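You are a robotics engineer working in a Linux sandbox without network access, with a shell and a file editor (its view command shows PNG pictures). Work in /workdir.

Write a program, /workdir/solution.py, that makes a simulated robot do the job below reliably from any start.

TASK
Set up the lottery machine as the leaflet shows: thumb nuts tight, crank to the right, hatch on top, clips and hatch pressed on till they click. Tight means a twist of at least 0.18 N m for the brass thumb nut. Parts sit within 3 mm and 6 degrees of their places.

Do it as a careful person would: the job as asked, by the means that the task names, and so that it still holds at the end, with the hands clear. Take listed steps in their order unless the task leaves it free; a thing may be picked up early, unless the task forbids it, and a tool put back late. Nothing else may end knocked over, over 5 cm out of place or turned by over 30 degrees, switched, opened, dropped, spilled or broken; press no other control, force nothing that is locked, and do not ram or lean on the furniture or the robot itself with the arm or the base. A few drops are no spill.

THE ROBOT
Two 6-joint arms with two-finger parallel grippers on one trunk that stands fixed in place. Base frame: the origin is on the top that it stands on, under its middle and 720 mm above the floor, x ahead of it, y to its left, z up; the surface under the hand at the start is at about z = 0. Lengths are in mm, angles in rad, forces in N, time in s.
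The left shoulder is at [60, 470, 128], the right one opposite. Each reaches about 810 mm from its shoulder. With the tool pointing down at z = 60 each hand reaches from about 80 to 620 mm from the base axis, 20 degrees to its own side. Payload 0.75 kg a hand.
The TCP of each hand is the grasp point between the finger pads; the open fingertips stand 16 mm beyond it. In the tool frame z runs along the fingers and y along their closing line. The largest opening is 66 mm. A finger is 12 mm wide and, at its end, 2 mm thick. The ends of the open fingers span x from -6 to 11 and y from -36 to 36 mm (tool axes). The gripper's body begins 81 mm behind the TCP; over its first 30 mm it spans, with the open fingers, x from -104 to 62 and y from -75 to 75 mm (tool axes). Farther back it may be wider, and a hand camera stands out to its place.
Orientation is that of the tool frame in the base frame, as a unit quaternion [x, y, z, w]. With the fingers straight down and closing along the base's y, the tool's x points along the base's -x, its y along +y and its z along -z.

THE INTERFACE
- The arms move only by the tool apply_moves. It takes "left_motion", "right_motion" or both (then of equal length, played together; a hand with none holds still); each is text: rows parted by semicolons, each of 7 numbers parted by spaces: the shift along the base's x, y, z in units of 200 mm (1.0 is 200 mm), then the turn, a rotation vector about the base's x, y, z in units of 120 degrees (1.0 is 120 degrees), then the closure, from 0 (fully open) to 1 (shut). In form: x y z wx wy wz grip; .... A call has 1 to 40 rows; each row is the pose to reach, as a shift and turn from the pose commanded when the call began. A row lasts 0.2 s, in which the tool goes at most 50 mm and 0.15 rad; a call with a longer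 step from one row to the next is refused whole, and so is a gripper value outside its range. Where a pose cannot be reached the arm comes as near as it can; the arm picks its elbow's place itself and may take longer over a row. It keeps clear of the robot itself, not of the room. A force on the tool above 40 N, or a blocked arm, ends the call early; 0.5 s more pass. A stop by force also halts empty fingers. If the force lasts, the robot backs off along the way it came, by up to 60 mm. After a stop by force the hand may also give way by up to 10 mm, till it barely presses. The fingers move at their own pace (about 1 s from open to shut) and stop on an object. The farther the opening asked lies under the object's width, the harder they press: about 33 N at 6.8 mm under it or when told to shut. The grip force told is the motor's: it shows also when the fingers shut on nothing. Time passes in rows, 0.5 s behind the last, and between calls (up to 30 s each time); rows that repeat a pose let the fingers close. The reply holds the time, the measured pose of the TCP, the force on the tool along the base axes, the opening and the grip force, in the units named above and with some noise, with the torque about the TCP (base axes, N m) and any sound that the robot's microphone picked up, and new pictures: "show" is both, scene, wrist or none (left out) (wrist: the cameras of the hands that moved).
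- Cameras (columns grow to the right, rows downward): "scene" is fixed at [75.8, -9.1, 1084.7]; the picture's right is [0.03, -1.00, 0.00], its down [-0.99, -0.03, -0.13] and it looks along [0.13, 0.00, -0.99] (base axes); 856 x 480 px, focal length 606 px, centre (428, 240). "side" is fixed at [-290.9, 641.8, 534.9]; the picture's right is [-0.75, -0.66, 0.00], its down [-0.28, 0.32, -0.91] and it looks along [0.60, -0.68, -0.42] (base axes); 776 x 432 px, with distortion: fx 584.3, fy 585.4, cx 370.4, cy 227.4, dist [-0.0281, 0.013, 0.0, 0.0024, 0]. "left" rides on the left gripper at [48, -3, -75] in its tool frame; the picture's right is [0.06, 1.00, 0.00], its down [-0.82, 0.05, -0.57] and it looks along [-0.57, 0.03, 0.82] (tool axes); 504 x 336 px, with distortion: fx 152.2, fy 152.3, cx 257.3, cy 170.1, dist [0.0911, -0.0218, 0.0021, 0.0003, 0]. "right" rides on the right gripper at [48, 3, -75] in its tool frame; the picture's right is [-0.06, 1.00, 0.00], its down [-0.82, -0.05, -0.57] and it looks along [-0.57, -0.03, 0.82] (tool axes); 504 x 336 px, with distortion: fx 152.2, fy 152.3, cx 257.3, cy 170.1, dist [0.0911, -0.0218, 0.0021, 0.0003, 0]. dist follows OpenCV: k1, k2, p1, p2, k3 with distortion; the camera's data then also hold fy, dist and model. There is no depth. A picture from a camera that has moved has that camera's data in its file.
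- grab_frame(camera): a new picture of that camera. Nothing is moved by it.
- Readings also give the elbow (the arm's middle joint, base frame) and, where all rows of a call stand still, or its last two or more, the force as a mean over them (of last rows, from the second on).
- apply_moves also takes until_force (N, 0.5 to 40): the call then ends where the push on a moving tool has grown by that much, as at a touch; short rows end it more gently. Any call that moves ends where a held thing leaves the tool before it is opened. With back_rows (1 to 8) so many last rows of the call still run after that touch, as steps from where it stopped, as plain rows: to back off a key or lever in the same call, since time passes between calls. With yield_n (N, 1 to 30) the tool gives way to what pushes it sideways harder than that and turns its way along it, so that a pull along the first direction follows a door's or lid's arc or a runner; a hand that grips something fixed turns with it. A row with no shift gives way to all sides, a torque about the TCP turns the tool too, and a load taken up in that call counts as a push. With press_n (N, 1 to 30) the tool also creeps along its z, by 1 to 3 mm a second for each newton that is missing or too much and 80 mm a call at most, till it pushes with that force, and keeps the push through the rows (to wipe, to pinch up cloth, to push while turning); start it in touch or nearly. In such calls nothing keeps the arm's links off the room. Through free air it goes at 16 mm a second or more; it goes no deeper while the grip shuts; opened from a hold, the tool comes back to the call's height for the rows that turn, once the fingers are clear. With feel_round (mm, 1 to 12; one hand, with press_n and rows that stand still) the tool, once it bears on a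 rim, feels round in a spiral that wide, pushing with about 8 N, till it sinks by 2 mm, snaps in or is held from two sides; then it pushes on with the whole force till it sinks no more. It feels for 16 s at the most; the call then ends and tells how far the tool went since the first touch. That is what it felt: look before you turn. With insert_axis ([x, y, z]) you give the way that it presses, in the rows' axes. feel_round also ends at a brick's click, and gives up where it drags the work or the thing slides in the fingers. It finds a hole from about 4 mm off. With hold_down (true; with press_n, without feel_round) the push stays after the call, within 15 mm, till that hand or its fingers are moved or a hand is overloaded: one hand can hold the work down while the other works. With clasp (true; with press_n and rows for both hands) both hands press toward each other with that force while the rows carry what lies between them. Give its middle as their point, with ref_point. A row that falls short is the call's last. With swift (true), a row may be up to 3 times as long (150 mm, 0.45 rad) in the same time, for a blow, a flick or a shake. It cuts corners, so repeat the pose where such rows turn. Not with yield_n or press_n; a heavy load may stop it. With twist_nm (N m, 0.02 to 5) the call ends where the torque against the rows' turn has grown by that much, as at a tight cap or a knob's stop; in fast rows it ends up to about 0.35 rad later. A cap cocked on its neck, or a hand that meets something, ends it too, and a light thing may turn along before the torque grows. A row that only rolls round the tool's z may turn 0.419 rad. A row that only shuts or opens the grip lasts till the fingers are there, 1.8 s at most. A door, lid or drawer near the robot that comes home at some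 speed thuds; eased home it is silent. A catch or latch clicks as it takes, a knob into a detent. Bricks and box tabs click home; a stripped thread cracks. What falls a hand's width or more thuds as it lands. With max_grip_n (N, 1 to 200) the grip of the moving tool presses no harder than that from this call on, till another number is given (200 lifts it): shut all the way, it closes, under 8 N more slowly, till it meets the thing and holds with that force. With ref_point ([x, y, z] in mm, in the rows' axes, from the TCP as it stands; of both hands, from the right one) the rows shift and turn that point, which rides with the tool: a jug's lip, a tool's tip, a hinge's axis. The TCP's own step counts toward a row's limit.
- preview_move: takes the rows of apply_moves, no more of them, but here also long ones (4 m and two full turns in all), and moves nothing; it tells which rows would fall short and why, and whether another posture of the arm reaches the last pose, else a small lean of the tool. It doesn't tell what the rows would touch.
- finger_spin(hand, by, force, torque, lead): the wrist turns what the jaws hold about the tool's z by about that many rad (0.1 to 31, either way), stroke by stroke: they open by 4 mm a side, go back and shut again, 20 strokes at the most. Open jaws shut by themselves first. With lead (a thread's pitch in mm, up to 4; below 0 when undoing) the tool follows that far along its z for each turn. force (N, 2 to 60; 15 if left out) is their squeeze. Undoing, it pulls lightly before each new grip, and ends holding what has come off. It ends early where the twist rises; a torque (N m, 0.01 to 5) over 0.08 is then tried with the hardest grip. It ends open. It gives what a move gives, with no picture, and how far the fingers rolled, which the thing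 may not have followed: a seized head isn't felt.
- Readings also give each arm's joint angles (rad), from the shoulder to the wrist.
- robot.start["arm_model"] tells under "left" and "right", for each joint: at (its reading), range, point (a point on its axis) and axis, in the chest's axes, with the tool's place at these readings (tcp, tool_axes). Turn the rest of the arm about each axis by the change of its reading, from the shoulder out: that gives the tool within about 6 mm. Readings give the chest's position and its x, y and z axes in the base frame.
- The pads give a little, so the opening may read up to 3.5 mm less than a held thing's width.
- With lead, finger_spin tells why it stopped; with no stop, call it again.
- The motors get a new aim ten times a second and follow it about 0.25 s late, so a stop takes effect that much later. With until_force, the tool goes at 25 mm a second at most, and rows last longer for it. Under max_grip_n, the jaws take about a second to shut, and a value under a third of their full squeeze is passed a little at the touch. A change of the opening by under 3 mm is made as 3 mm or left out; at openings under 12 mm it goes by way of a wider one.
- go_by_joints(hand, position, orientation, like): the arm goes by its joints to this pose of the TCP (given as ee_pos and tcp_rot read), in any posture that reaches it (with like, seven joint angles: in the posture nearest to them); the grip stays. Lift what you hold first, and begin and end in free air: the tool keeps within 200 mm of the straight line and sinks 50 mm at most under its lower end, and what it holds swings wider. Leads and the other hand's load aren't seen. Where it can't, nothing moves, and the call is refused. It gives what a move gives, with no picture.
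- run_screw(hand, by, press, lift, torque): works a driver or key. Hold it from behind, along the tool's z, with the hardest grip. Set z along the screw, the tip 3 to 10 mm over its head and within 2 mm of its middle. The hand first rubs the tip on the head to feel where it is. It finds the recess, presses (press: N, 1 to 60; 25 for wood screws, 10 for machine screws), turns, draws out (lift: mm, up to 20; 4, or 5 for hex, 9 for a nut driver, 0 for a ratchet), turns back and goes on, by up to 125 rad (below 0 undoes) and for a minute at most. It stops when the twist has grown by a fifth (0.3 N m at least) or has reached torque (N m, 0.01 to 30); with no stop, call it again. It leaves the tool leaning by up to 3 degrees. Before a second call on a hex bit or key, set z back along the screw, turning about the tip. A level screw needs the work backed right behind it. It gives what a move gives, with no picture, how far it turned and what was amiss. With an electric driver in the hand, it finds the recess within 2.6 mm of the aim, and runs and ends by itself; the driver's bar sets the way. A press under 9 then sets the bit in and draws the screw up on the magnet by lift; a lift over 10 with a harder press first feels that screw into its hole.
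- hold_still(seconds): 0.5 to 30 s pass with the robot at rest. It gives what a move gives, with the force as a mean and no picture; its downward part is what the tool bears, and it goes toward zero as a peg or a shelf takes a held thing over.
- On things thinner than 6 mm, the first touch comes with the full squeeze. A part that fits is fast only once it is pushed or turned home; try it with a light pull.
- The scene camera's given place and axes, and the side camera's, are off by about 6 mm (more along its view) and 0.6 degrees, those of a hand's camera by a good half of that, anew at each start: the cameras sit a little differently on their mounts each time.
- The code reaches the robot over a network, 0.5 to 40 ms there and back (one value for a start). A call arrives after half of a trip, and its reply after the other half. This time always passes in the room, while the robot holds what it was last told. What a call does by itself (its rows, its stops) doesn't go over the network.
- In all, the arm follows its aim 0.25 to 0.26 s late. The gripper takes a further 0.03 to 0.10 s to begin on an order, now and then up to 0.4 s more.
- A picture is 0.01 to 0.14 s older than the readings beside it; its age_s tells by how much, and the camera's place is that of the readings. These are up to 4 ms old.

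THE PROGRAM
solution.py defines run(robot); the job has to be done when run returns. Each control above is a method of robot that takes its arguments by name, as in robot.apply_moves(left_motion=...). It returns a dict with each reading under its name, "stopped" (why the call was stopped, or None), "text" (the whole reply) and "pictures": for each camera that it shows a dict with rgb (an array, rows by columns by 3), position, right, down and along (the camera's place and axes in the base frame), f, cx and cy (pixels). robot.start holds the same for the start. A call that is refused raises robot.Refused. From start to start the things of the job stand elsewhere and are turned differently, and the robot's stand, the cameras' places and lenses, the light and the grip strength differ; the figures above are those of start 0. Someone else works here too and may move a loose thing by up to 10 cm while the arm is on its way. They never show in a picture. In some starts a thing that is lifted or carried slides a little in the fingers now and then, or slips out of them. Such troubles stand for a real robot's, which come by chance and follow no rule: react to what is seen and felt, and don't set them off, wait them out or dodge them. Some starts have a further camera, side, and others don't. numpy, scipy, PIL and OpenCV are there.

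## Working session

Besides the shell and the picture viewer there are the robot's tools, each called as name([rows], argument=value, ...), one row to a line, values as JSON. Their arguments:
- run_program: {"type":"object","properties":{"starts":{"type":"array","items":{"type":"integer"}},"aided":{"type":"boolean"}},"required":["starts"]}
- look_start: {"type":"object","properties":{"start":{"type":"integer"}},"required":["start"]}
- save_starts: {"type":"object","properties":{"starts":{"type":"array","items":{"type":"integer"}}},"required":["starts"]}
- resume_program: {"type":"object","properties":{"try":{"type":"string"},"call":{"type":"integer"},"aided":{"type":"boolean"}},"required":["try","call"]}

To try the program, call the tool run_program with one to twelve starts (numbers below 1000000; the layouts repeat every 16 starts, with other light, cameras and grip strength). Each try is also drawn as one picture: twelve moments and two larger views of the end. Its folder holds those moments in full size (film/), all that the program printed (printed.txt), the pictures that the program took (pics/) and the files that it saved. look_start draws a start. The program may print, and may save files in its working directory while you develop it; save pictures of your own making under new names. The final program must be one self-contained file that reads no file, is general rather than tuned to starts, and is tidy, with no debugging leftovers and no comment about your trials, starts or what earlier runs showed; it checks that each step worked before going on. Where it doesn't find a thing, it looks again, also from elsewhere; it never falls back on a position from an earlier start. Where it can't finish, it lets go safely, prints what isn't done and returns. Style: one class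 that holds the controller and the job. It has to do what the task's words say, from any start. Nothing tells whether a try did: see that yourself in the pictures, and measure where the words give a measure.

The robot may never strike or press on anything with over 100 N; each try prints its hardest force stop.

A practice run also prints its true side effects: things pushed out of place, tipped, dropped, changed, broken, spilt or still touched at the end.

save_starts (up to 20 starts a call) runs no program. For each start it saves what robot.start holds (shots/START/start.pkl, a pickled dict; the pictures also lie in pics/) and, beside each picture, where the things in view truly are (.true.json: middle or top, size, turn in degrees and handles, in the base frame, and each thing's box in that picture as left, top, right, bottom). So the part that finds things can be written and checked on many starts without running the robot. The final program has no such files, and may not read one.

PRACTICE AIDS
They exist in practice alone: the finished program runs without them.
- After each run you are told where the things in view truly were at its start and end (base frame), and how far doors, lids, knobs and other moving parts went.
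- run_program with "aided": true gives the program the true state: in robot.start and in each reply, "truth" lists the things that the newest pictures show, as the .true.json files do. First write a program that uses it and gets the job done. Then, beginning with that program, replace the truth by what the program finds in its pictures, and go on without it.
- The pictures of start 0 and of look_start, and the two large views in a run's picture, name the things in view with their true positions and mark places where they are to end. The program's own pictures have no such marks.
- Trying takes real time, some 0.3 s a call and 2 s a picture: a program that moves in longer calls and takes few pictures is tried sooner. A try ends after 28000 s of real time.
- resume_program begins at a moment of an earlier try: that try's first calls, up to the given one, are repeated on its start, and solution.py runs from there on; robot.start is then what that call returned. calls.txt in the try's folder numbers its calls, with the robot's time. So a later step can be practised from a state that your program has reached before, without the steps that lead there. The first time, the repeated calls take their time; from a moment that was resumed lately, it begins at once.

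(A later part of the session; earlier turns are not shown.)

```bash
cd /workdir; cat src/g_sight.py src/h_plan.py
```

```text
    # ------------------------------------------------------------ looking with the hands
    def look(self, arm):
        """A picture of the hand's camera, placed by the arm's calibration."""
        self.send(arm, [], show='wrist')
        v = new_view(self.reply['pictures'][arm.name])
        v.q, v.width = self.joints(arm), float(self.read(arm, 'grip_width'))
        self.place_camera(arm, v)
        return v

    def place_camera(self, arm, v):
        v.tool = self.tool(arm, v.q)
        v.T = v.tool @ arm.mount
        v.robot = [(hand_shape(round(v.width), False), v.tool)]
        v.load = [(arm.held.shape, v.tool @ arm.hold)] if arm.held else []

    def overview(self):
        v = new_view(self.robot.grab_frame(camera='scene')['pictures']['scene'])
        v.robot, v.from_afar = FIXTURES[1:], True
        for arm in self.arms:
            q = self.joints(arm)
            v.robot += self.movers(arm, q) + [(UPPER_ARM, chain(arm.base, q)[1])]
        return v

    def in_front(self, v, thing, T):
        """What may hide the thing in this view, were it at T."""
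        eye, end = v.T[:3, 3], put(T, thing.shape.middle)
        line = np.linspace(eye, end, 50)
        return [(s, B) for s, B in v.robot + v.load + self.obstacles(thing)
                if norm(line - put(B, s.middle)).min() < s.radius + thing.shape.radius]

    def find_mount(self, arm, views):
        """Where the camera sits on the hand, from the fingers' outlines in some of its pictures."""
        v = new_view(self.reply['pictures'][arm.name])
        v.tone, v.T = np.mean([view.tone for view in views], 0), arm.mount
        fits = [fit(v, finger_outline(OPEN), HERE, [], v.T, spread(3, 3, 5, .25, .25, .25), self.rng) for _ in range(3)]
        best = max(fits, key=lambda f: f.score)
        if best.score > .4:
            arm.mount = inv(best.T) @ arm.mount
        return best.score > .4

    def viewpoints(self, arm, count):
        """Well spread postures from which the hand's camera sees the plinth."""
        others, found = self.surroundings(arm), []
        middle = put(self.plinth.T, (0, 0, TOP))
        azimuth = np.degrees(np.arctan2(*(middle - arm.base)[1::-1]))
        for _ in range(3000):
            lean, tilt, spin, ahead, far = self.rng.uniform((-80, 0, -130, 10, 110), (80, 45, 130, 70, 170))
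            T = pose(middle) @ turn('z', azimuth + lean) @ turn('y', -tilt) @ turn('z', spin - lean) @ DOWN
            q = self.reach(arm, T @ shift(-ahead, 0, -far), .15)
            if q is not None and self.room(self.links(arm, q, OPEN), others, 45) >= 45:
                found.append(q)
            if len(found) == 60:
                break
        found, chosen = np.array(found), [int(np.argmin([abs(q[3]) + abs(q[5]) for q in found]))]
        while len(chosen) < count:
            gaps = norm((found[:, None] - found[chosen]) * (3, 2, 1.5, 2, 1.5, .8))
            chosen.append(int(gaps.min(1).argmax()))
        return sorted(found[chosen], key=lambda q: q[5] * arm.side)

    def fit_plinth(self, arm, v, sigma, tries):
        """Keeps with the view the best fit of the plinth in it, as the plinth's pose in the camera's frame."""
        self.place_camera(arm, v)
        others = self.in_front(v, self.plinth, self.plinth.T)
        for rng in [self.rng] * tries or [None]:
            f = fit(v, self.plinth.shape, self.plinth.T, others, v.T, sigma, rng)
            f = fit(v, self.plinth.shape, f.T, others, f.T, spread(9, 9, 9, 3, 3, 3), reaches=(1.5, 1.5))
            if f.score > v.score:
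                v.score, v.plinth = f.score, inv(v.T) @ f.T
                v.weights = np.linalg.cholesky(np.linalg.inv(np.linalg.inv(f.H + np.eye(6) * 1e-3) * .25 +
                                                             np.diag(spread(.2, .2, .2, .06, .06, .06) ** 2))).T

    def solve_arm(self, arm, views, mount):
        """Fits the joints' zeros, the base and the mount to the views. Gives each view's misfit."""
        sigma = np.r_[np.radians([3, 1, 1, 3, 2, 2]), 20, 20, 2, spread(.4, .4, .4, .25, .25, .25)]
        read = [v.q - arm.zero for v in views]

        def misfits(x):
            zero, base, change = np.split(x * sigma, [6, 9])
            return np.array([v.weights @ unscrew(inv(chain(arm.shoulder + base, q + zero)[-1] @ mount @ screw(change)
                                                     @ v.plinth) @ self.plinth.T) for v, q in zip(views, read)])

        def cost(x):
            r = misfits(x)
            return np.r_[(r / (1 + (r ** 2).sum(1, keepdims=True) / 30) ** .4).ravel(), x]

        x = least_squares(lambda x: np.r_[misfits(x).ravel() / 5, x], np.zeros(15), loss='soft_l1', max_nfev=20).x
        x = least_squares(cost, x, max_nfev=30).x
        arm.zero, base, change = np.split(x * sigma, [6, 9])
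        arm.base, arm.mount = arm.shoulder + base, mount @ screw(change)
        for v, q in zip(views, read):
            v.q = q + arm.zero
        return norm(misfits(x))

    def calibrate(self, arm):
        """Learns how the arm truly stands to its readings, from views of the plinth."""
        views, mount = [], None
        for count in (7, 4, 4):
            for q in self.viewpoints(arm, count):
                if self.travel(arm, q, 40):
                    views.append(self.look(arm))
                    views[-1].score = -1
            if mount is None and self.find_mount(arm, views):
                mount = arm.mount
            if mount is None:
                continue
            for sigma, tries in ((spread(9, 9, 7, 3, 3, 3), 2), (spread(3, 3, 3, 1, 1, 1), 1), (spread(2, 2, 2, .5, .5, .5), 0)):
                for v in views:
                    self.fit_plinth(arm, v, sigma, tries)
                    v.distances = None
                misfits = self.solve_arm(arm, views, mount)
            if sum(m < 6 and v.score > .25 for m, v in zip(misfits, views)) >= 6:
                return True
        return False

    def best_fit(self, v, thing, T, others, pivot, sigma, good):
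        """A plain fit, or where that is not good, the best of some searches."""
        best = fit(v, thing.shape, T, others, pivot, sigma)
        for widen in (1, 1.5, 2.5):
            if best.score < good:
                f = fit(v, thing.shape, T, others, pivot, sigma * np.where(sigma > spread(2, 2, 2, .9, .9, .9), widen, 1), self.rng)
                best = f if f.score > best.score + .02 else best
        return best

    def see_machine(self, v):
        """Corrects the pose of the plinth, and with it of all that is set on it."""
        level = flat(*self.plinth.T[:2, 3], 0, yaw_of(self.plinth.T))
        f = self.best_fit(v, self.plinth, level, self.in_front(v, self.plinth, level), level, STANDING, .45)
        if f.count > 30 and f.score > .3:
            self.move_machine(f.T)
        return f

    def move_machine(self, T):
        for thing in self.things:
            if thing.place is not None:
                thing.T = T @ inv(self.plinth.T) @ thing.T
        self.plinth.T = T

    def see_held(self, arm, v):
        """Corrects where the held part sits in the hand."""
        pad, v.load = v.tool @ shift(*PAD), []
        others = self.in_front(v, arm.held, v.tool @ arm.hold)
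        f = self.best_fit(v, arm.held, v.tool @ arm.hold, others, pad, IN_HAND, .5)
        if f.score < .4:
            slid = [fit(v, arm.held.shape, v.tool @ arm.hold, others, pad, spread(6, .7, 6, 2, 20, 2), self.rng) for _ in range(4)]
            f = max([f] + [g for g in slid if g.score > f.score + .05], key=lambda g: g.score)
        if f.score > .25:
            arm.hold = inv(v.tool) @ f.T
        v.load = [(arm.held.shape, v.tool @ arm.hold)]
        return f

    def see_part(self, v, part, sigma):
        """Corrects the pose of a part on the machine. Tells whether it was seen."""
        pivot = part.T @ shift(*KINDS[part.kind].key)
        f = self.best_fit(v, part, part.T, self.in_front(v, part, part.T), pivot, sigma, .55)
        if f.score > .3:
            part.T = f.T
        return f.score > .3

    def in_slots(self):
        """The drum's pose as far as it is turned, with its axle where it has to lie."""
        axle = self.plinth.T @ self.drum.place @ shift(z=70)
        T = inv(axle) @ self.drum.T
        return axle @ turn('x', np.degrees(np.arctan2(T[2, 1], T[2, 2]))) @ shift(z=-70)

    def see_drum(self, v):
        """Corrects how far the drum has turned in its slots. Tells whether it was seen there."""
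        self.drum.T = self.in_slots()
        return self.see_part(v, self.drum, spread(1.5, 1.2, .5, 8, .3, .4))

    def see_seat(self, v, name):
        f = self.see_machine(v)
        need(self.see_drum(v) if name == 'hatch' else f.score > .3 and f.count > 30, 'the machine is not where it was')

    # ------------------------------------------------------------ finding the things
    def on_plinth(self, point):
        return self.plinth.T is not None and (np.abs(put(inv(self.plinth.T), point)[:2]) < (120, 95)).all()

    def refine(self, v, maps, thing, T, loose):
        """Fits a thing that lies about at T, level on the table, a board or the plinth, or else leaning."""
        shape, eye, middle = thing.shape, v.T[:3, 3], put(T, thing.shape.centroid)
        up = max((put(A, rest[2, :3]) for rest in KINDS[thing.kind].rests for A in KINDS[thing.kind].alike), key=T[2, :3].dot)
        level = pose(middle) @ screw(np.r_[0, 0, 0, rotation_onto(T[:3, :3] @ up, (0, 0, 1))]) @ pose(-middle) @ T
        part, others, fits = bool(KINDS[thing.kind].grips), self.in_front(v, thing, T), []
        for floor in (shape.low[2],) if not part else (TOP, TOP + 8) if self.on_plinth(middle) else (BOARD, 0):
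            along = pose((eye - middle) * (floor - lowest(shape, level)) / (eye - middle)[2])
            fits.append(fit(v, shape, along @ level, others, along @ pose(middle), spread(loose, loose, .7, .3, .3, 6), self.rng))
        best = max(fits, key=lambda f: f.score)
        for start in (best.T, T) if part and best.score < .7 else ():
            f = fit(v, shape, start, others, pose(put(start, shape.centroid)), spread(3, 3, 3, 9, 9, 4), self.rng)
            leans = tilt_of(f.T @ inv(level)) > 220 / shape.radius
            best = f if leans and f.score > max(best.score, max(f.score for f in fits) + .07) else best
        ways = [fit(v, shape, best.T @ A, others, best.T, STANDING / 10, reaches=(1.5,)) for A in (HERE, turn('z', 180))]
        if len(KINDS[thing.kind].alike) == 1 and np.diff([(f.score - .3) * f.count for f in ways]) > 3.5:
            best = ways[1]
        best.cover = match(v, maps, shape, best.T)[0]
        best.quality = min(best.score, .8) * min(best.cover + .1, .8) * (best.count > 12)
        return best

    def find(self, v, maps, thing, near, within):
        """Searches a view for a thing; gives its best fit, or None."""
        kind = KINDS[thing.kind]
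        model = SimpleNamespace(shape=thing.shape, alike=kind.alike)
        pixels, best = blobs(v, maps, thing.shape, near, within, 16), None
        for rests in (kind.rests[:1], kind.rests[1:]):
            tried, candidates = [], guesses(v, maps, model, rests, pixels)
            for score, T in candidates:
                if score < max(.2, .7 * candidates[0][0]) or len(tried) > 6 or tried and best.quality > .5:
                    break
                if not any(self.alike(thing, T, other, 8, 20) for other in tried):
                    tried.append(T)
                    f = self.refine(v, maps, thing, T, 2 + thing.shape.radius / 25)
                    best = f if not best or f.quality > best.quality else best
            if best and best.quality > (.55 if thing.tumbled else SURE):
                break
        return best

    def alike(self, thing, A, B, mm, degrees):
        """Whether the thing looks about the same at these two poses."""
        turns = KINDS[thing.kind].alike
        angle = tilt_of(inv(A) @ B) if len(turns) > 2 else np.degrees(min(norm(rotvec(inv(A) @ B @ t)) for t in turns))
        return angle < degrees and norm(put(A - B, thing.shape.centroid)) < mm

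    def spot(self, v, thing, within=150, least=FOUND, slack=0):
        """Looks for a thing where it was, then round about, and notes a change of over slack mm. Gives the fit's quality."""
        maps, known = unexplained(v, self.obstacles(thing)), thing.T is not None
        best = self.refine(v, maps, thing, thing.T, 5) if known else None
        if not best or best.quality < (.55 if thing.tumbled else SURE):
            f = self.find(v, maps, thing, *((put(thing.T, thing.shape.centroid), within) if known else ((250, 0), 700)))
            best = f if f and f.quality > (max(least, best.quality + .05) if best else FOUND) else best
        if not best or best.quality < STILL_THERE:
            return 0.
        if not (known and self.alike(thing, thing.T, best.T, slack, slack)):
            if thing is self.plinth:
                self.move_machine(flat(*best.T[:2, 3], 0, yaw_of(best.T)))
            else:
                thing.T = best.T
        return best.quality

    def review(self):
        """Looks from above for whatever is missing or has been moved. Gives the things that were seen."""
        v, seen = self.overview(), []
        for thing in list(self.things):
            if thing.place is None and thing.kind in KIT and not any(thing is arm.held for arm in self.arms):
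                hidden = thing.T is not None and np.mean([hides(s, put(inv(T) @ thing.T, thing.shape.skin), put(inv(T), v.T[:3, 3]))
                                                          for s, T in v.robot], 1).sum() > .25
                if not hidden and self.spot(v, thing, 300 if thing.tumbled else 150, .38, 10):
                    seen.append(thing)
        return seen

    def look_around(self, things):
        """Searches for things with the hands' cameras, from above where they were and then all over the table."""
        best = {id(thing): 0. for thing in things}
        for x, y in [thing.T[:2, 3] for thing in things if thing.T is not None] + LOOKOUTS:
            arm = self.arms[int(y < 0)]
            wanted = [thing for thing in things if best[id(thing)] < SURE]
            if not wanted:
                break
            self.park(self.partner(arm))
            azimuth = np.degrees(np.arctan2(y - arm.base[1], x - arm.base[0]))
            postures = [self.reach(arm, flat(x, y, z, azimuth) @ shift(-back) @ DOWN, .05) for z in (220, 290) for back in (0, 60)]
            q = next((q for q in postures if q is not None and self.room(self.movers(arm, q), self.surroundings(arm), 30) >= 30), None)
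            if q is not None and self.travel(arm, q, 30):
                v = self.look(arm)
                for thing in wanted:
                    best[id(thing)] = max(best[id(thing)], self.spot(v, thing, 700, max(FOUND, best[id(thing)])))
        for thing in things:
            if not best[id(thing)] and KINDS[thing.kind].grips:
                thing.T = None
        for arm in self.arms:
            self.park(arm)

    # ------------------------------------------------------------ choosing a grip
    def strain(self, arm, q):
        """Grows as a posture nears the ends of the joints or the stretched arm."""
        _, _, elbow, roll, pitch, spin = q - arm.zero
        return float((np.maximum(0, [.9 - elbow, abs(roll) - 1.3, .8 - pitch, pitch - 1.9, abs(spin) - 2.6]) ** 2).sum() * 8)

    def stance(self, arm, part, T, grip, width, rise, turns=None):
        """The best way for the arm to have the part in this grip at T (or a pose that looks alike), or None.

        The hand has to come and go along its fingers, and to rise with the part."""
        options = []
        for alike in turns or KINDS[part.kind].alike:
            tool = T @ alike @ grip
            if tool[2, 2] < -.25:
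                stops = [tool, tool @ shift(z=-20), tool @ shift(z=-BACK), shift(z=rise / 2) @ tool, shift(z=rise) @ tool]
                joints = [self.reach(arm, stop, .03) for stop in stops]
                if all(q is not None for q in joints):
                    cost = max(self.strain(arm, q) for q in joints) + .02 * abs(joints[0][5])
                    cost += 2.5 * sum(norm((T - tool)[:3, 3]) < 70 and norm(rotvec(inv(T) @ tool)) < .25 for T in self.tried)
                    options.append((cost, alike, tool, joints))
        best, others, floor = None, self.obstacles(part) + FIXTURES, np.clip(lowest(part.shape, T), 0, BOARD)
        for cost, alike, tool, joints in sorted(options, key=lambda o: o[0]):
            if best and cost > best.cost:
                break
            room = 9.
            for q in joints:
                if room > 1.5:
                    room = self.room(self.links(arm, q, min(OPEN, width + 12)), others, room, floor - 1)
            aloof = self.room([(hand_shape(OPEN, False), shift(z=50) @ tool)], FIXTURES, 35) if room > 1.5 else 0
            cost += ((9 - room) / 4) ** 2 + ((35 - aloof) / 8) ** 2
            if room > 1.5 and (not best or cost < best.cost):
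                best = SimpleNamespace(arm=arm, grip=grip, width=width, turn=alike, tool=tool, cost=cost)
        return best

    def allowed(self, stance):
        """Near its own base the robot is asked whether it would go there."""
        arm = stance.arm
        if norm((stance.tool[:3, 3] - arm.base)[:2]) > 300:
            return True
        inward = pose(4 * unit((arm.base - stance.tool[:3, 3]) * (1, 1, 0)))
        stops = [self.reach(arm, inward @ stance.tool @ shift(z=-back)) for back in (BACK, 0)]
        if any(q is None for q in stops):
            return False
        poses = [chain(arm.shoulder, q - sag(q) - arm.zero)[-1] for q in stops]
        rows = [self.row(arm, T) for T in [shift(z=120) @ poses[0]] + poses]
        return 'body' not in self.robot.preview_move(**{f'{arm.name}_motion': as_text(rows)})['text']

    def blur(self, stance, part, place, host):
        """How uncertain (mm) a picture from just above the place leaves the held part's foot against its host."""
        arm, rise = stance.arm, shift(z=KINDS[part.kind].lift + 3)
        v = SimpleNamespace(**vars(arm.lens), T=rise @ stance.tool @ arm.mount)
        hand, load = (hand_shape(round(stance.width), False), rise @ stance.tool), rise @ stance.tool @ inv(stance.grip)
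        key, total = put(place, KINDS[part.kind].key), 0.
        pad = rise @ stance.tool @ shift(*PAD)
        for shape, T, others, pivot, sigma in ((part.shape, load, [hand], pad, IN_HAND),
                                               (host.shape, host.T, [hand, (part.shape, load)], host.T, STANDING)):
            lines = visible_edges(v, shape, T, others)
            J = slopes(v, lines, pivot) * np.sqrt(lines.weight)[:, None]
            doubt = np.linalg.inv(J.T @ J + np.diag(sigma ** -2.))
            across = inv(pivot)[:3, :2].T
            A = np.c_[across, np.cross(put(inv(pivot), key), across)]
            total += np.trace(A @ doubt @ A.T)
        return np.sqrt(total)

    def placing(self, arm, part, place, grip, width):
        """A nut has to go on with the fingers straight down and the hand's flat side to the upright."""
        if part.kind != 'nut':
            return self.stance(arm, part, place, grip, width, KINDS[part.kind].lift + 12)
        if tilt_of(grip) > 173 and len(self.swing(arm, place)) > 28:
            return self.stance(arm, part, place, grip, width, 24, [turn('z', -yaw_of(grip @ DOWN))])

    def placings(self, part, place, spare=False):
        """The stances in which either arm can set the part in its place, with their costs.

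        A clip hides its seat unless the camera looks in from outside the machine."""
        found, host = [], self.drum if part.kind == 'hatch' else self.plinth
        for arm in self.arms:
            for grip, width in grips(part.kind, spare):
                stance = self.placing(arm, part, place, grip, width)
                if stance:
                    lean, blur = 180 - tilt_of(stance.tool), self.blur(stance, part, place, host)
                    stance.cost += (lean / 35) ** 2 + (blur / .6) ** 2
                    stance.cost += 8 * (not self.has_way(part, stance, KINDS[part.kind].lift + 12))
                    stance.cost += 12 * (part.kind == 'clip' and (inv(place) @ stance.tool @ arm.mount)[0, 3] < 50)
                    found.append(stance)
        return sorted(found, key=lambda s: s.cost)

    def picking(self, part, stance, T=None):
        return self.stance(stance.arm, part, part.T if T is None else T, stance.grip, stance.width, 30)

    def has_way(self, part, stance, rise):
        """Whether the part can be carried between free air and so far above this stance."""
        arm = SimpleNamespace(**{**vars(stance.arm), 'held': part, 'hold': inv(stance.grip), 'span': stance.width})
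        others = self.obstacles(part) + FIXTURES
        way = self.way_out(arm, self.reach(arm, shift(z=rise) @ stance.tool), others, 15, .08)
        return self.room(self.movers(arm, way[-1]), others, 15) >= 15

    def direct(self, part, placings, T=None, limit=14.):
        """The cheapest of the placings whose grip can also be taken where the part is, or None."""
        pairs = [(s.cost + pick.cost, s, pick) for s in placings if (pick := self.picking(part, s, T))]
        for cost, stance, pick in sorted(pairs, key=lambda p: p[0]):
            if cost < limit and self.allowed(pick) and self.allowed(stance):
                return stance

    def landings(self, part, rest):
        """Free poses in which the part can be set down to rest so: where the largest parts have stood."""
        others = self.obstacles(part) + FIXTURES
        centred = shift(*-put(rest, part.shape.centroid)[:2]) @ rest
        yaws = range(0, 360 // len(KINDS[part.kind].alike) if tilt_of(rest) < 1 else 360, 20)
        poses = [flat(*spot, yaw) @ centred for _, spot in sorted(self.spots)[-5:] for yaw in yaws]
        return (T for T in self.rng.permutation(poses) if self.room([(part.shape, T)], others, 10, -20) >= 10)

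    def stopover(self, part, holds, rest, placings=None):
        """A good stance, in one of these holds, to set the part down in such a rest; from there one of the placings has to work."""
        found = []
        for T in self.landings(part, rest):
            for hold in holds:
                stance = self.picking(part, hold, T)
                if stance and self.allowed(stance):
                    if placings is None or self.direct(part, placings[:14], T):
                        stance.cost += hold.cost + ((180 - tilt_of(stance.tool)) / 45) ** 2 + 8 * (not self.has_way(part, stance, 30))
                        found.append(stance)
                    break
            if sum(s.cost < 5 for s in found) == 5 or len(found) == 15:
                break
        return min(found, key=lambda s: s.cost, default=None)

    def holds_on(self, part, spare):
        """The stances in which either arm can take the part as it lies, the easiest first."""
        found = [self.stance(arm, part, part.T, grip, width, 30) for arm in self.arms for grip, width in grips(part.kind, spare)]
        for stance in filter(None, found):
            stance.cost += ((180 - tilt_of(stance.tool)) / 45) ** 2
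        return [s for s in sorted(filter(None, found), key=lambda s: s.cost)[:60] if self.allowed(s)]

    def steady_rests(self, part):
        return sorted((rest for rest in KINDS[part.kind].rests if steady(part.shape, rest)), key=tilt_of)

    def plan(self, parts, place):
        """The part to take next and the stance to bring it to, and whether that is its place or a stopover."""
        placings = self.placings(parts[0], place)
        for part in parts:
            if stance := self.direct(part, placings):
                return part, stance, True
        for spare in (False, True):
            for part in parts:
                holds, rests = self.holds_on(part, spare), self.steady_rests(part)
                if tilt_of(rests[0]) < 1 and (stance := self.stopover(part, holds, rests[0], placings)):
                    return part, stance, False
        placings = self.placings(part, place, True)
        if stance := self.direct(part, placings, limit=np.inf):
            return part, stance, True
        for rest in rests:
            better = tilt_of(rest) < tilt_of(part.T) - 30
            if stance := self.stopover(part, holds, rest, None if better else placings):
                return part, stance, False
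        need(False, f'there is no way to bring the {part.kind} to its place')
```

```bash
cd /workdir; cat dev/x4.py src/z_dev.py dev/lg dev/vw.py dev/r2.py mk; cat src/b_shapes.py src/d_arm.py
```

```text
def note(s, name, f):
    print('   see', name, 'score %.2f n %.0f' % (f.score, f.count), 'change', (f.change * [1, 1, 1, 57, 57, 57]).round(1))
class Dev(Base):
    done = 0; skip = 0; last = 99
    def look(s, arm):
        v = super().look(arm); s.v = v
        pickle.dump(dict(picture=s.reply['pictures'][arm.name], T=v.T, tool=v.tool, width=v.width, truth=s.reply.get('truth'), held=arm.held and (arm.held.kind, arm.hold), things=[(t.kind, t.T) for t in s.things]), open(f'v_{v.n:04d}.pkl', 'wb'))
        return v
    def overview(s):
        v = super().overview(); v.n = s.robot.n
        return v
    def true(s, *names):
        return [(t['name'][-7:], t['centre'], t['yaw'], t['tilt']) for t in getattr(s.robot.__dict__.get('truth', None), 'copy', list)() if any(n in t['name'] for n in names)]
    def best_fit(s, v, thing, T, *a):
        f = super().best_fit(v, thing, T, *a); note(s, '%d %s%s' % (v.n, thing.kind, '*' * any(thing is a.held for a in s.arms)), f)
        return f
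    def spot(s, v, thing, *a):
        before = thing.T; q = super().spot(v, thing, *a)
        if v.size[0] == 504 or thing.T is not before or not q:
            print('   spot', v.n, thing.kind, 'q %.2f' % q, '' if thing.T is None else six(thing.T).round() if before is None else 'by %s' % np.r_[put(thing.T - before, thing.shape.centroid), six(thing.T @ inv(before))[3:]].round(1))
        return q
    def calibrate(s, arm):
        r = super().calibrate(arm); print('calibrated', arm.name, r, np.degrees(arm.zero).round(1), (arm.base - arm.shoulder).round(1)); return r
    def plan(s, parts, place):
        t = time.process_time(); part, p, final = super().plan(parts, place)
        print('  plan', part.kind, six(part.T).round(), p.arm.name, 'lean %.0f cost %.1f' % (180 - tilt_of(p.tool), p.cost), 'final' if final else 'STOPOVER %s' % six(p.tool @ inv(p.grip)).round(), '%.1fs' % (time.process_time() - t)); return part, p, final
    def height(s, arm, place):
        h = super().height(arm, place); T = inv(place) @ s.tool(arm) @ arm.hold; key = KINDS[arm.held.kind].key
        if s.robot.n != s.__dict__.setdefault('hn', 0): s.hn = s.robot.n; print('   down', s.robot.n, (put(T, key) - key).round(1), 'F', s.read(arm, 'contact_force'), 'w', s.read(arm, 'grip_width'))
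        return h
    def press_home(s, arm, rel, *a):
        s.forces = []; r = super().press_home(arm, rel, *a); print('  pressed', r, 'Fz', s.forces); s.height(arm, s.place(arm.held.kind, rel)); return r
    forces = []
    def play(s, arm, rows, **o):
        r = super().play(arm, rows, **o); s.forces = s.forces[-14:] + [round(s.read(arm, 'contact_force')[2])]
        if 'feel_round' in o: print('  FELT', s.robot.n, s.reply['stopped'] and s.reply['stopped'][28:80])
        return r
    def sits(s, arm, part):
        r = super().sits(arm, part); D = inv(s.place(part.kind, part.place)) @ part.T; D = min((D @ A for A in KINDS[part.kind].alike), key=lambda D: norm(rotvec(D)))
        print('  SITS' if r else '  SITS NOT', part.kind, six(D).round(1), s.true('drum', part.kind))
        s.draw(s.v, [(s.plinth.shape, s.plinth.T), (part.shape, part.T)], part.kind); return r
    def see_drum(s, v):
        r = super().see_drum(v); print('   drum tilt %.1f' % six(inv(s.plinth.T) @ s.drum.T)[3], s.true('red')); return r
    def centre_on(s, arm, nut, angle):
        up, goal = super().centre_on(arm, nut, angle); s.goal = goal
        print('  nut', s.robot.n, 'up %.1f' % up, 'miss %.1f' % s.miss(arm, goal, [PAD]), [t[1:3] for t in s.true('nut') if norm(np.array(t[1][:2]) - goal[:2, 3]) < 50]); return up, goal
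    def roll(s, arm, *rows):
        t = super().roll(arm, *rows)
        print('     roll', s.robot.n, rows[0][0], 'twist %.2f' % t, (put(s.tool(arm), PAD) - put(getattr(s, 'goal', HERE), PAD)).round(1), 'w', s.read(arm, 'grip_width'), s.read(arm, 'finger_force')); return t
    def tighten(s, arm, nut, running):
        r = super().tighten(arm, nut, running); print('  TIGHT' if r else '  not tight', 'running %.2f' % running); return r
    def recover(s, name, *a):
        print('  RECOVER', name, s.robot.n); super().recover(name, *a); print('  recovered', s.robot.n, s.true(name))
    def persist(s, name, work):
        s.skip += 1
        if s.skip <= s.done or s.skip > s.last: return True
        r = super().persist(name, work); s.done += 1; s.save(name + (' done' if r else ' FAILED')); return r
    def report(s):
        truth = s.robot.grab_frame(camera='scene').get('truth')
        if not truth: return
        P = [flat(*t['centre'][:2], 0, t['yaw']) for t in truth if 'plinth' in t['name']][0]
        print('END', ' '.join('%s%s y%d t%d' % (t['name'].split()[-1], put(inv(P), t['centre']).round().astype(int), wrap(t['yaw'] - yaw_of(P)), t['tilt']) for t in truth if not any(w in t['name'] for w in ('plinth', 'board', 'leaflet'))))


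# ================================================================ development only
import pickle, time, os, sys
from PIL import Image, ImageDraw
np.set_printoptions(precision=2, suppress=True, linewidth=200)
_log = None
def print(*a):
    global _log
    _log = _log or open('log.txt', 'w')
    _log.write(' '.join('%.2f' % x if isinstance(x, float) else str(x) for x in a) + '\n'); _log.flush()
TRUE_KIND = {'lottery plinth': 'plinth', 'drum upright': 'upright', 'red lottery drum': 'drum', 'green ball dish': 'dish', 'prize sign': 'sign', 'brass thumb nut': 'nut', 'black axle clip': 'clip', 'gold drum hatch': 'hatch', 'brass hand bell': 'bell', 'large lottery parts board': 'large_board', 'small lottery parts board': 'small_board', 'lottery machine leaflet': 'leaflet'}
def true_things(things):
    if isinstance(things, dict): things = things['things']
    out = []
    for t in things:
        k = TRUE_KIND.get(t['name'])
        if k not in KINDS: continue
        T = flat(*t['centre'][:2], max(0, t['centre'][2] - t['size'][2] / 2) if t['tilt'] else t['foot_top_z'][0], t['yaw'])
        if k == 'small_board': T[2, 3] = 0
        if k == 'drum': T = T @ shift(-21)
        out.append(SimpleNamespace(kind=k, shape=KINDS[k].shape, T=T, place=None, tumbled=False, tilt=t['tilt']))
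    return out
def six(T): return np.r_[T[:3, 3], np.degrees(rotvec(T))]
def overlay(v, shapes, others=(), scale=2, box=None, label=''):
    im = Image.fromarray(v.rgb); box = box or (0, 0, im.width, im.height)
    im = im.crop(box).resize((int((box[2] - box[0]) * scale), int((box[3] - box[1]) * scale)), Image.BICUBIC)
    d = ImageDraw.Draw(im)
    for k, (s, T) in enumerate(shapes):
        for (u, w) in (visible_edges(v, s, T, [o for o in list(others) + list(shapes) if o[1] is not T]).uv + .5 - box[:2]) * scale:
            d.rectangle([u - .5, w - .5, u + .5, w + .5], fill=[(0, 255, 255), (255, 0, 255), (0, 255, 0)][k % 3])
    im = im.rotate(180) if v.size[0] == 504 else im
    ImageDraw.Draw(im).text((3, 3), label, fill=(255, 255, 0))
    return im
class Counter:
    def __init__(s, robot, n=0): s.robot, s.n, s.start, s.Refused = robot, n, robot.start, robot.Refused
    def __getattr__(s, name):
        f = getattr(s.robot, name)
        def call(**kw):
            r = f(**kw); s.n += 1
            if r.get('stopped') and 'feel_round' not in kw: print('   call', s.n, 'stopped:', r['stopped'][:90])
            extra = [f'{k}: {r[k]}' for k in r if not k.startswith(('left_', 'right_', 'chest')) and 'allow a turn' not in k and 'stops so far' not in k and not k.startswith(('stopped in', 'every row', 'the right tool went', 'the left tool went')) and k not in ('stopped', 'text', 'time_s', 'pictures', 'truth')]
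            if extra and name != 'grab_frame': print('   call', s.n, extra)
            if 'truth' in r and r.get('pictures'): s.truth = r['truth']
            return r
        return call
class Base(Job):
    def __init__(s, robot):
        c = Counter(robot)
        if not {'left', 'right'} <= set(c.start.get('pictures', {})):
            c.start = dict(c.start, pictures=pickle.load(open('/workdir/shots/0/start.pkl', 'rb'))['pictures'])
        super().__init__(c); s.reply = robot.start; s.pics = 0
    def bind(s):
        s.plinth, s.drum = ([t for t in s.things if t.kind == k][0] for k in ('plinth', 'drum'))
    def seed(s):
        s.things = true_things(s.robot.start['truth']); s.bind()
    def save(s, tag):
        def strip(t): return SimpleNamespace(**{**vars(t), 'shape': None if t.shape is KINDS[t.kind].shape else t.shape, 'place': None if t.place is None else [k for k, (_, r) in enumerate(STEPS) if r is t.place][0]})
        arms = [SimpleNamespace(**{**vars(a), 'held': [i for i, t in enumerate(s.things) if t is a.held]}) for a in s.arms]
        pickle.dump(dict(things=[strip(t) for t in s.things], arms=arms, n=s.robot.n, spots=s.spots, rng=s.rng, done=getattr(s, 'done', 0)), open(f'state_{s.robot.n}.pkl', 'wb'))
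        print(f'== {tag} at call {s.robot.n}, t={s.reply["time_s"]}, cpu={time.process_time():.0f}')
    def load(s, path):
        d = pickle.load(open(path, 'rb')); s.things, s.arms, s.robot.n, s.spots, s.rng, s.done = d['things'], d['arms'], d['n'], d['spots'], d['rng'], d['done']
        for t in s.things: t.shape = t.shape or KINDS[t.kind].shape; t.place = None if t.place is None else STEPS[t.place][1]
        for a in s.arms: a.held = s.things[a.held[0]] if a.held else None
        s.bind()
    def look(s, arm):
        v = super().look(arm); v.n = s.robot.n
        return v
    def draw(s, v, shapes, tag='', **kw):
        overlay(v, shapes, v.robot, label=f'{v.n} {tag}', **kw).save(f'o_{v.n:04d}_{tag}.png')
#!/bin/bash
# lg DIR FROM TO : log between two patterns, without truth lists
sed -n "/$2/,/$3/p" /workdir/runs/$1/log.txt | grep -v '^     roll' | sed -E "s/\[\('.*$//; s/  +/ /g" | cut -c1-150
"""vw.py run out cols scale crop(x0,y0,x1,y1|-) overlay(0/1) calls... : wrist looks, upside down"""
import sys; sys.path[:0]=['/workdir','/workdir/dev']
from solution import *
from builtins import print
run,out,cols,scale,crop,ov=sys.argv[1:7]; cols=int(cols); scale=float(scale)
box=None if crop=='-' else tuple(map(int,crop.split(',')))
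ims=[]
for c in sys.argv[7:]:
    r=run
    if ':' in c: r,c=c.split(':')
    d=pickle.load(open(f'/workdir/runs/{r}/v_{int(c):04d}.pkl','rb')); v=new_view(d['picture']); v.T=d['T']
    hand=[(hand_shape(round(d['width']),False),d['tool'])]
    shapes=[]
    if ov=='1':
        if d['held']: shapes.append((KINDS[d['held'][0]].shape,d['tool']@d['held'][1]))
        P=[T for k,T in d['things'] if k=='plinth'][0]
        if not any(k=='upright' for k,T in d['things']): shapes.append((merge([(KINDS['plinth'].shape,HERE)]+[(KINDS['upright'].shape,rel) for _,rel in STEPS[:2]]),P))
        shapes+=[(KINDS[k].shape,T) for k,T in d['things'] if k=='drum']
    ims.append(overlay(v,shapes,hand,scale,box,label=f'{r[-2:]}:{c}'))
w,h=ims[0].size; M=Image.new('RGB',(w*cols,h*-(-len(ims)//cols)))
for k,im in enumerate(ims): M.paste(im,(k%cols*w,k//cols*h))
M.save(out)
def run(robot):
    s = Dev(robot); s.load('/workdir/runs/031_start79/state_81.pkl'); s.last = 4; s.screw_down = lambda nut: None; s.run(); s.report()
#!/bin/bash
# dev build: ./mk dev/x1.py
cd /workdir; cat src/[a-y]_*.py src/z_dev.py "$@" > solution.py; python3 -c "import solution" 


# ---------------------------------------------------------------- the kit's parts (z up from the foot, mm)
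TOP = 22.                                                   # the plinth's upper face


def box_shape(w, d, h, r=0.):
    s = new_shape(8)
    add_prism(s, rect(-w, w, -d, d), 0, h, r)
    return finish(s)


def plinth_shape():
    s = new_shape(5, 'walnut')
    add_prism(s, rect(-120, 120, -95, 95), 1.4, TOP, 2)
    s.step, s.colour = 2.5, None
    for x in (-86, 86):
        add_cone(s, 2.6, TOP, 2.6, TOP + 20, T=shift(x, 40), ends=(0, 1))
        for y in (12, 68):
            add_cone(s, 3.2, TOP, 1.9, TOP + 7, T=shift(x, y), ends=(0, 1))
    s.colour = 'brass'
    add_walls(s, 11.4, 8.4, 2.8, TOP, TOP + 24, T=shift(-90, -54))
    s.step = 4
    add_walls(s, 47.7, 30.8, 3.5, TOP, TOP + 6.7, T=shift(0, -58))
    for radius, out in ((24.7, -1), (28.1, 1)):
        add_circle(s, radius, TOP + 7, (out, 0), (0, 1), T=shift(86, -54))
    return finish(s)


def upright_shape():
    s = new_shape(3, 'beech')
    half = [(38, 0), (38, 7.8), (17.7, 100), (17.7, 125), (6.2, 125), (6.2, 107)]
    add_prism(s, half + [(-y, z) for y, z in half[::-1]], -35, -21.2, T=ON_EDGE, solid=False)
    s.edges = [e for e in s.edges if e[0] < -21.3 or e[2] > 7.8]
    for piece in (half[:3] + [(-y, z) for y, z in half[:3]], rect(-17.7, 17.7, 95, 107),
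                  rect(6.2, 17.7, 100, 125), rect(-17.7, -6.2, 100, 125)):
        add_solid(s, piece, -35, -21.2, ON_EDGE)
    n = len(s.edges)
    add_prism(s, rect(-21.2, 35, -40, 40), 0, 7.8)
    s.edges[n:] = [e for e in s.edges[n:] if e[0] > -21.1]
    add_edge(s, (-21.2, -40, 7.8), (-21.2, 40, 7.8), (0, 0, 1), (1, 0, 0))
    for y in (-28, 0, 28):
        add_circle(s, 3.3, 7.8, (0, 1), (0, 1), T=shift(18, y))
    return finish(s)


def drum_shape():
    s = new_shape(4, 'red')
    axis = shift(z=70) @ ON_EDGE
    add_prism(s, ngon(70 / np.cos(np.pi / 8), 8, np.pi / 8), -26, 26, .8, axis)
    s.step, s.colour = 2.5, None
    add_circle(s, 16, 140, (0, 1), (0, 1))
    add_cone(s, 4.9, -52, 4.9, 64, T=axis)
    add_cone(s, 11, -31, 11, 31, T=axis)
    add_prism(s, rect(-6, 6, -47.5, 6), 60.8, 64, T=axis)
    add_cone(s, 6.9, 64, 6.9, 93.5, 1, shift(z=-41.6) @ axis)
    return finish(s)


def dish_shape():
    s = new_shape(3, 'green')
    add_prism(s, rect(-43, 43, -26, 26), 0, 22, 3, solid=False)
    add_prism(s, rect(-39.4, 39.4, -22.4, 22.4)[::-1], 21.9, 22, solid=False, ends=(0, 1))
    add_solid(s, rect(-43, 43, -26, 26), 0, 4)
    for side in (-1, 1):
        add_solid(s, rect(-43, 43, side * 22.4, side * 26), 0, 22)
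        add_solid(s, rect(side * 39.4, side * 43, -26, 26), 0, 22)
    return finish(s)


def sign_shape():
    s = new_shape(3, 'white')
    add_prism(s, rect(-30, 30, -4, 4), 100.3, 140, .4)
    s.colour = 'beech'
    add_prism(s, rect(-6.8, 6.8, -3.9, 3.9), 0, 100.3, ends=(1, 0))
    return finish(s)


def nut_shape():
    s = new_shape(2, 'brass')
    add_cone(s, 13.2, 6.2, 13.2, 17)
    add_cone(s, 7, 0, 7, 6.2, ends=(1, 0))
    add_circle(s, 2.9, 17, (0, 1), (0, 1))
    return finish(s)


def clip_shape():
    s = new_shape(2, 'black')
    add_prism(s, rect(-9, 9, -22.5, 22.5), 6.3, 19.1, 2.3)
    for y in (-22.4, 18.8):
        add_prism(s, rect(-8.8, 8.8, y, y + 3.6), 0, 6.3, .3)
    add_prism(s, rect(-6.8, 6.8, -4.8, 4.8), .8, 6.3, ends=(1, 0))
    return finish(s)


def hatch_shape():
    s = new_shape(2.5, 'brass')
    add_cone(s, 14, 0, 14, 7.3, ends=(1, 0))
    add_cone(s, 21, 7.3, 21, 11.2, 1)
    add_cone(s, 6.8, 12, 6.8, 20.6, ends=(1, 0))
    add_cone(s, 8.8, 20.6, 8.8, 28, 2)
    return finish(s)


def bell_shape():
    s = new_shape(3)
    profile = [(24, 0), (24, 1.6), (17.3, 15), (12.6, 34), (6.9, 39.5), (7.15, 79), (8.8, 87.2), (5, 94)]
    for a, b in zip(profile, profile[1:]):
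        s.colour = 'brass' if b[1] < 40 else 'black'
        add_cone(s, *a, *b, ends=(a[1] == 0, b[1] == 94))
    return finish(s)


def leaflet_shape():
    s = new_shape(10, 'white')
    add_prism(s, [(-96, 0), (96, 0), (45, 265)], -210, 210, T=ON_EDGE)
    return finish(s)


# ---------------------------------------------------------------- the robot's own shapes
OPEN = 66.                                                  # the widest opening
PAD = np.array([3., 0., 10.])                               # where the fingers bear, in the tool's frame
DOWN = turn('y', 180)
FINGER_EDGES = (((-1.8, .2, 13.1), (-21.7, 5.7, -41)), ((9.1, 1.1, 15), (16.1, 18.2, -21.6)),
                ((1, .1, 15.5), (6.8, .3, 16.3)))


@lru_cache(None)
def hand_shape(width, with_camera=True):
    s = new_shape(4, halo=1.2)
    for side in (-1, 1):
        T = np.diag([1., side, 1, 1]) @ shift(y=width / 2)
        tip = [(-1.2, 0, 15.4), (-1.2, 1.5, 15.4), (8.8, 0, 16.6), (8.8, 1.5, 16.6)]
        add_hull(s, tip + [(-27, 7, -55), (-27, 26, -55), (19.5, 5, -39), (19.5, 26, -39)], T)
        add_solid(s, ngon(10.8, 8), 6.5, 26, T @ shift(16.5, 0, -50) @ turn('x', -90))
        add_solid(s, rect(-26, 22, 7, 26), -81, -52, T)
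    add_solid(s, rect(-23, 23, -75, 75), -102, -81)
    if with_camera:
        add_solid(s, rect(42, 62, -14, 14), -95, -65)
        add_solid(s, rect(-104, -58, -26, 26), -152, -104)
        add_solid(s, rect(-60, 50, -32, 32), -150, -102)
        add_solid(s, rect(-30, 30, -32, 32), -225, -150)
    return finish(s)


@lru_cache(None)
def finger_outline(width):
    s = new_shape(4)
    for side in (-1, 1):
        for a, b in FINGER_EDGES:
            add_edge(s, a, b, (1, 0, -1), (1, 0, -1.01), T=np.diag([1., side, 1, 1]) @ shift(y=width / 2))
    add_solid(s, rect(-23, 23, -75, 75), -102, -81)
    return finish(s)


def column_shape(*stages):
    s = new_shape()
    for radius, z0, z1 in stages:
        add_solid(s, ngon(radius, 8), z0, z1)
    return finish(s)


LIMB, UPPER_ARM = column_shape((36, -10, 300)), column_shape((30, 0, 260), (60, 260, 350))


# ---------------------------------------------------------------- an arm's chain
UPPER, FORE, HAND = 305.85, 300., 199.75
LINKS = (('z', 0), ('y', UPPER), ('y', 0), ('z', FORE), ('y', 0), ('z', HAND))
LOWEST, HIGHEST = np.array([[-2.6, -1.4, .35, -2.2, .4, -2.93], [2.6, 1.3, 2.8, 2.2, 2.12, 2.93]])
STIFFNESS = np.array([90, 240, 215, 40, 42, 10.])           # N m for a radian between command and joint
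SLACK = np.array([4.5, 4.7, 3.2, 1.2, .6, 3.8]) * 1e-3      # how far friction holds an unloaded joint off its command
LEVER = np.array([500, 500, 400, 200, 200, 110.])           # about how far a radian of each joint moves the hand
CAMERAS = dict(left=pose((48, -2.86, -74.6), [[.06, -.8166, -.5742], [.9982, .0485, .035], [-.0006, -.5753, .818]]),
               right=pose((48, 2.86, -74.6), [[-.0587, -.8165, -.5744], [.9983, -.0478, -.0341], [.0004, -.5754, .8179]]))


def chain(shoulder, q):
    """The frames of the six joints and, last, of the tool."""
    T, frames = pose(shoulder), []
    for (axis, length), angle in zip(LINKS, np.degrees(q)):
        frames.append(T @ turn(axis, angle))
        T = frames[-1] @ shift(z=length)
    return frames + [T]


def solve(shoulder, T):
    """The joint angles for a pose of the tool, or None where it is too far off."""
    x, y, z = T[:3, 3] - HAND * T[:3, 2] - shoulder
    bend = (x * x + y * y + z * z - UPPER ** 2 - FORE ** 2) / (2 * UPPER * FORE)
    if abs(bend) > 1:
        return None
    waist, elbow = np.arctan2(y, x), np.arccos(bend)
    lean = np.arctan2(np.hypot(x, y), z) - np.arctan2(FORE * np.sin(elbow), UPPER + FORE * bend)
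    M = (turn('y', -np.degrees(lean + elbow)) @ turn('z', -np.degrees(waist)) @ T)[:3, :3]
    return np.array([waist, lean, elbow, np.arctan2(M[1, 2], M[0, 2]), np.arccos(np.clip(M[2, 2], -1, 1)),
                     np.arctan2(M[2, 1], -M[2, 0])])


def jacobian(shoulder, q, point):
    """Shift of a point of the hand (rows 0 to 2) and its turn (3 to 5) for a radian of each joint."""
    frames = chain(shoulder, q)
    axes = np.array([T[:3, 'xyz'.index(axis)] for T, (axis, _) in zip(frames, LINKS)])
    return np.c_[np.cross(axes, point - np.array([T[:3, 3] for T in frames[:6]])), axes].T


def sag(q):
    """How far the arm's weight turns each joint from its command."""
    frames, moment, torques = chain(np.zeros(3), q), np.zeros(3), np.zeros(6)
    for j, weight in ((4, (0, 0, .41)), (3, (0, 0, 0)), (2, (0, 0, 1.72)), (1, (.85, 0, 4.7))):
        moment += np.cross(frames[j][:3, :3] @ weight, (0, 0, -1))
        torques[j] = moment @ frames[j][:3, 'xyz'.index(LINKS[j][0])]
    return torques / STIFFNESS


def between(A, B, t):
    """The pose a share t of the straight way from A to B."""
    return pose(A[:3, 3] + t * (B - A)[:3, 3], (screw(np.r_[0, 0, 0, t * rotvec(B @ inv(A))]) @ A)[:3, :3])
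```

```bash
cd /workdir; dev/lg 033_start84 '== dish' 'zzzz' | tail -40; echo; ls runs/033_start84 | head -50 | tr '\n' ' '
```

```text
== dish done at call 412, t=850.4, cpu=96
 plan drum [355. 323. 8. 0. -0. -89.] left lean 60 cost 5.8 final 2.3s
 spot 417 drum q 0.58 by [ 5.1 -1.2 1.2 -0.3 -0.1 -0. ]
 call 420 stopped: stopped in row 4 (left hand): the force on the tool passed its limit at 40 N (the readings
 see 424 drum* score 0.75 n 149 change [ 0.2 3.2 -1.5 -0.8 2.1 0.9]
 see 426 drum* score 0.74 n 149 change [-0.2 0.2 0.1 -0.2 -0.3 0.2]
 see 426 plinth score 0.50 n 206 change [-0.8 -0.1 -0.1 0. -0. -0.2]
 see 431 drum* score 0.74 n 149 change [ 0. 0. 0. -0.1 -0.2 0.1]
 see 431 plinth score 0.51 n 213 change [ 0.5 0.2 -0.6 0. 0.1 0. ]
 down 435 [ 0.6 1.3 19.3] F [-0.5 -2.8 1.7] w 48.5

calls.txt film film.png log.txt o_0061_upright.png o_0083_upright.png o_0412_dish.png pics printed.txt solution.py state_260.pkl state_37.pkl state_391.pkl state_412.pkl state_61.pkl state_83.pkl v_0005.pkl v_0007.pkl v_0009.pkl v_0011.pkl v_0013.pkl v_0015.pkl v_0017.pkl v_0023.pkl v_0025.pkl v_0027.pkl v_0029.pkl v_0031.pkl v_0033.pkl v_0035.pkl v_0040.pkl v_0045.pkl v_0047.pkl v_0052.pkl v_0061.pkl v_0065.pkl v_0070.pkl v_0072.pkl v_0075.pkl v_0083.pkl v_0087.pkl v_0094.pkl v_0096.pkl v_0101.pkl v_0106.pkl v_0113.pkl v_0117.pkl v_0136.pkl v_0148.pkl v_0159.pkl 
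```

```bash
cd /workdir; grep -v '^     roll' runs/033_start87/log.txt | sed -E "s/\[\('.*$//; s/  +/ /g" | cut -c1-140 | grep -v '^ see\|^ down' | tail -120
```

```text
 spot 3 plinth q 0.50 [262. 51. 0. -0. -0. -96.]
 spot 3 leaflet q 0.47 [554. 52. -0. 0. -0. -91.]
 spot 3 drum q 0.57 [361. 423. -0. -0. -0. -91.]
 spot 3 dish q 0.54 [ 266. -174. -0. -0. -0. 90.]
 spot 3 hatch q 0.55 [237. 356. -0. 0. -0. 0.]
 spot 3 nut q 0.58 [ 186. -188. -0. -0. 0. -0.]
 spot 3 nut q 0.59 [239. 226. 8. -0. -0. 0.]
 spot 3 bell q 0.38 [ 41. 319. 12. 1. 2. 90.]
 spot 3 upright q 0.54 [ 370. -173. 0. 0. 0. -91.]
 spot 3 upright q 0.49 [376. 242. -0. 0. 0. 89.]
 spot 3 sign q 0.43 [ 374. -295. 0. 0. 0. 90.]
 spot 3 clip q 0.64 [242. 285. -0. -0. 0. 89.]
 spot 3 clip q 0.64 [ 114. -201. 0. 0. 0. 107.]
calibrated left True [ 1. -0.5 0.4 -2.5 1.6 -2.2] [-4.3 9.5 -1.6]
calibrated right True [-0. 0.1 -0.1 0. 0. 0. ] [-9.5 8.7 0.3]
 spot 37 bell q 0.00 by [0. 0. 0. 0. 0. 0.]
== survey done at call 37, t=119.1, cpu=29
 spot 38 bell q 0.00 by [0. 0. 0. 0. 0. 0.]
 plan upright [376. 242. -0. 0. 0. 89.] left lean 0 cost 0.2 final 0.5s
 spot 40 upright q 0.00 by [0. 0. 0. 0. 0. 0.]
upright: the upright is not where it was
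 RECOVER upright 40
 spot 44 upright q 0.00 by [0. 0. 0. 0. 0. 0.]
 spot 46 upright q 0.32 by [-16.9 103.8 7.9 0. -0.1 2.9]
 spot 48 upright q 0.00 by [0. 0. 0. 0. 0. 0.]
 spot 51 upright q 0.00 by [0. 0. 0. 0. 0. 0.]
 spot 54 upright q 0.36 by [-1.3 0.1 -0. -0. 0. -0.9]
 spot 57 upright q 0.00 by [0. 0. 0. 0. 0. 0.]
 spot 60 upright q 0.32 by [ 7. 1. -7.5 0.3 0.1 1.4]
 spot 63 upright q 0.37 by [-0.9 2.1 4.8 -9.4 2.1 -0.7]
 spot 66 upright q 0.00 by [0. 0. 0. 0. 0. 0.]
 spot 69 upright q 0.54 by [-3.9 -4.8 2.7 9.2 -2.3 -0.1]
 recovered 70 
 spot 71 bell q 0.00 by [0. 0. 0. 0. 0. 0.]
 plan upright [359. 344. 8. -0. -0. 92.] left lean 0 cost 0.2 final 0.3s
 spot 73 upright q 0.30 by [-0.9 1.9 0. -0.2 -0.1 -0. ]
 SITS upright [-0.8 -0.6 0.2 0.3 0.3 0.1] 
== upright done at call 95, t=336.3, cpu=102
 spot 96 drum q 0.53 by [ 12. 138.3 -21.9 -91.6 17.8 16.6]
 spot 96 bell q 0.00 by [0. 0. 0. 0. 0. 0.]
 plan upright [ 370. -173. 0. 0. 0. -91.] right lean 10 cost 0.5 final 0.4s
 spot 99 upright q 0.51 by [-0.3 4.1 7.8 0. -0.1 0.7]
 SITS upright [-0.4 0.4 -0.5 -0.2 -0.2 0.2] 
== upright done at call 123, t=389.1, cpu=112
 plan nut [239. 226. 8. -0. -0. 0.] left lean 0 cost 2.2 final 0.2s
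 spot 127 nut q 0.58 by [-4.4 2.4 -0. -0. 0. -0. ]
 nut 151 up 6.2 miss 2.8 [([320.0, 124.0, 44.0], -140.0)]
 nut 166 up 5.7 miss 1.5 [([320.0, 124.0, 44.0], 2.0)]
 nut 175 up 5.4 miss 0.8 [([320.0, 124.0, 44.0], -128.0)]
 nut 186 up 4.5 miss 0.9 [([320.0, 124.0, 43.0], -68.0)]
 nut 196 up 3.5 miss 0.4 [([320.0, 124.0, 42.0], 0.0)]
 nut 207 up 2.6 miss 0.5 [([320.0, 124.0, 41.0], 54.0)]
 nut 219 up 2.1 miss 0.7 [([320.0, 124.0, 40.0], 113.0)]
 nut 229 up 1.2 miss 0.7 [([320.0, 124.0, 39.0], -180.0)]
 nut 240 up 0.4 miss 0.6 [([321.0, 124.0, 39.0], -129.0)]
 TIGHT running 0.18
== nut done at call 283, t=664.0, cpu=116
 plan nut [ 186. -188. -0. -0. 0. -0.] right lean 0 cost 2.3 final 0.3s
 spot 287 nut q 0.61 by [-0.1 2.6 8.2 0. -0. 0. ]
 nut 313 up 6.2 miss 2.9 [([302.0, -47.0, 44.0], -103.0)]
 nut 332 up 5.3 miss 3.2 [([302.0, -47.0, 44.0], -50.0)]
 nut 352 up 4.7 miss 4.6 [([302.0, -47.0, 43.0], -5.0)]
 nut 366 up 4.0 miss 5.0 [([302.0, -47.0, 43.0], -49.0)]
 nut 380 up 4.0 miss 5.2 [([302.0, -47.0, 43.0], -76.0)]
 nut 386 up 3.8 miss 3.8 [([302.0, -47.0, 43.0], -97.0)]
 nut 400 up 3.6 miss 3.1 [([302.0, -47.0, 42.0], -141.0)]
 nut 410 up 3.5 miss 2.0 [([302.0, -47.0, 42.0], 176.0)]
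 nut 416 up 3.7 miss 2.6 [([302.0, -47.0, 42.0], 131.0)]
 nut 427 up 2.8 miss 0.7 [([303.0, -47.0, 41.0], 176.0)]
 nut 439 up 2.0 miss 4.5 [([303.0, -47.0, 40.0], -140.0)]
 nut 449 up 1.8 miss 1.0 [([303.0, -47.0, 40.0], 177.0)]
 not tight running 0.15
 nut 473 up 1.7 miss 0.7 [([303.0, -47.0, 40.0], 133.0)]
 nut 483 up 1.0 miss 1.0 [([300.0, -46.0, 39.0], 175.0)]
 nut 488 up 0.7 miss 0.6 [([295.0, -44.0, 39.0], 129.0)]
 TIGHT running 0.15
== nut done at call 502, t=999.1, cpu=125
 plan dish [ 266. -174. -0. -0. -0. 90.] right lean 0 cost 3.3 final 0.6s
 spot 505 dish q 0.59 by [-0.7 3.5 9.2 -0. -0. 0.1]
 spot 507 dish q 0.61 by [-0. 0.2 0. -0. 0. 0. ]
dish: the grip does not suit
 RECOVER dish 514
 call 520 stopped: stopped in row 20 (right hand): the held thing left the tool; the commanded pose is now th
dish: the right hand did not get through
 RECOVER dish 520
 spot 524 dish q 0.55 by [-23.8 31.9 -10.3 163.3 11.1 24.8]
 spot 524 bell q 0.00 by [0. 0. 0. 0. 0. 0.]
 spot 526 dish q 0.51 by [-0.3 4.3 7.9 -0. 0. -0.8]
 recovered 527 
 spot 528 bell q 0.00 by [0. 0. 0. 0. 0. 0.]
 plan dish [ 416. -101. 30. 139. -115. 0.] left lean 45 cost 3.0 STOPOVER [362. 321. 51. -47. -81. -47.] 2.2s
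 spot 531 dish q 0.47 by [ 0.1 -0.4 -0.9 -9. -0.1 -1.2]
 plan dish [362. 322. 53. -47. -81. -47.] left lean 30 cost 3.9 final 0.6s
 spot 552 dish q 0.35 by [-1.6 -0.6 -2.5 -0. -0.2 -0.7]
```

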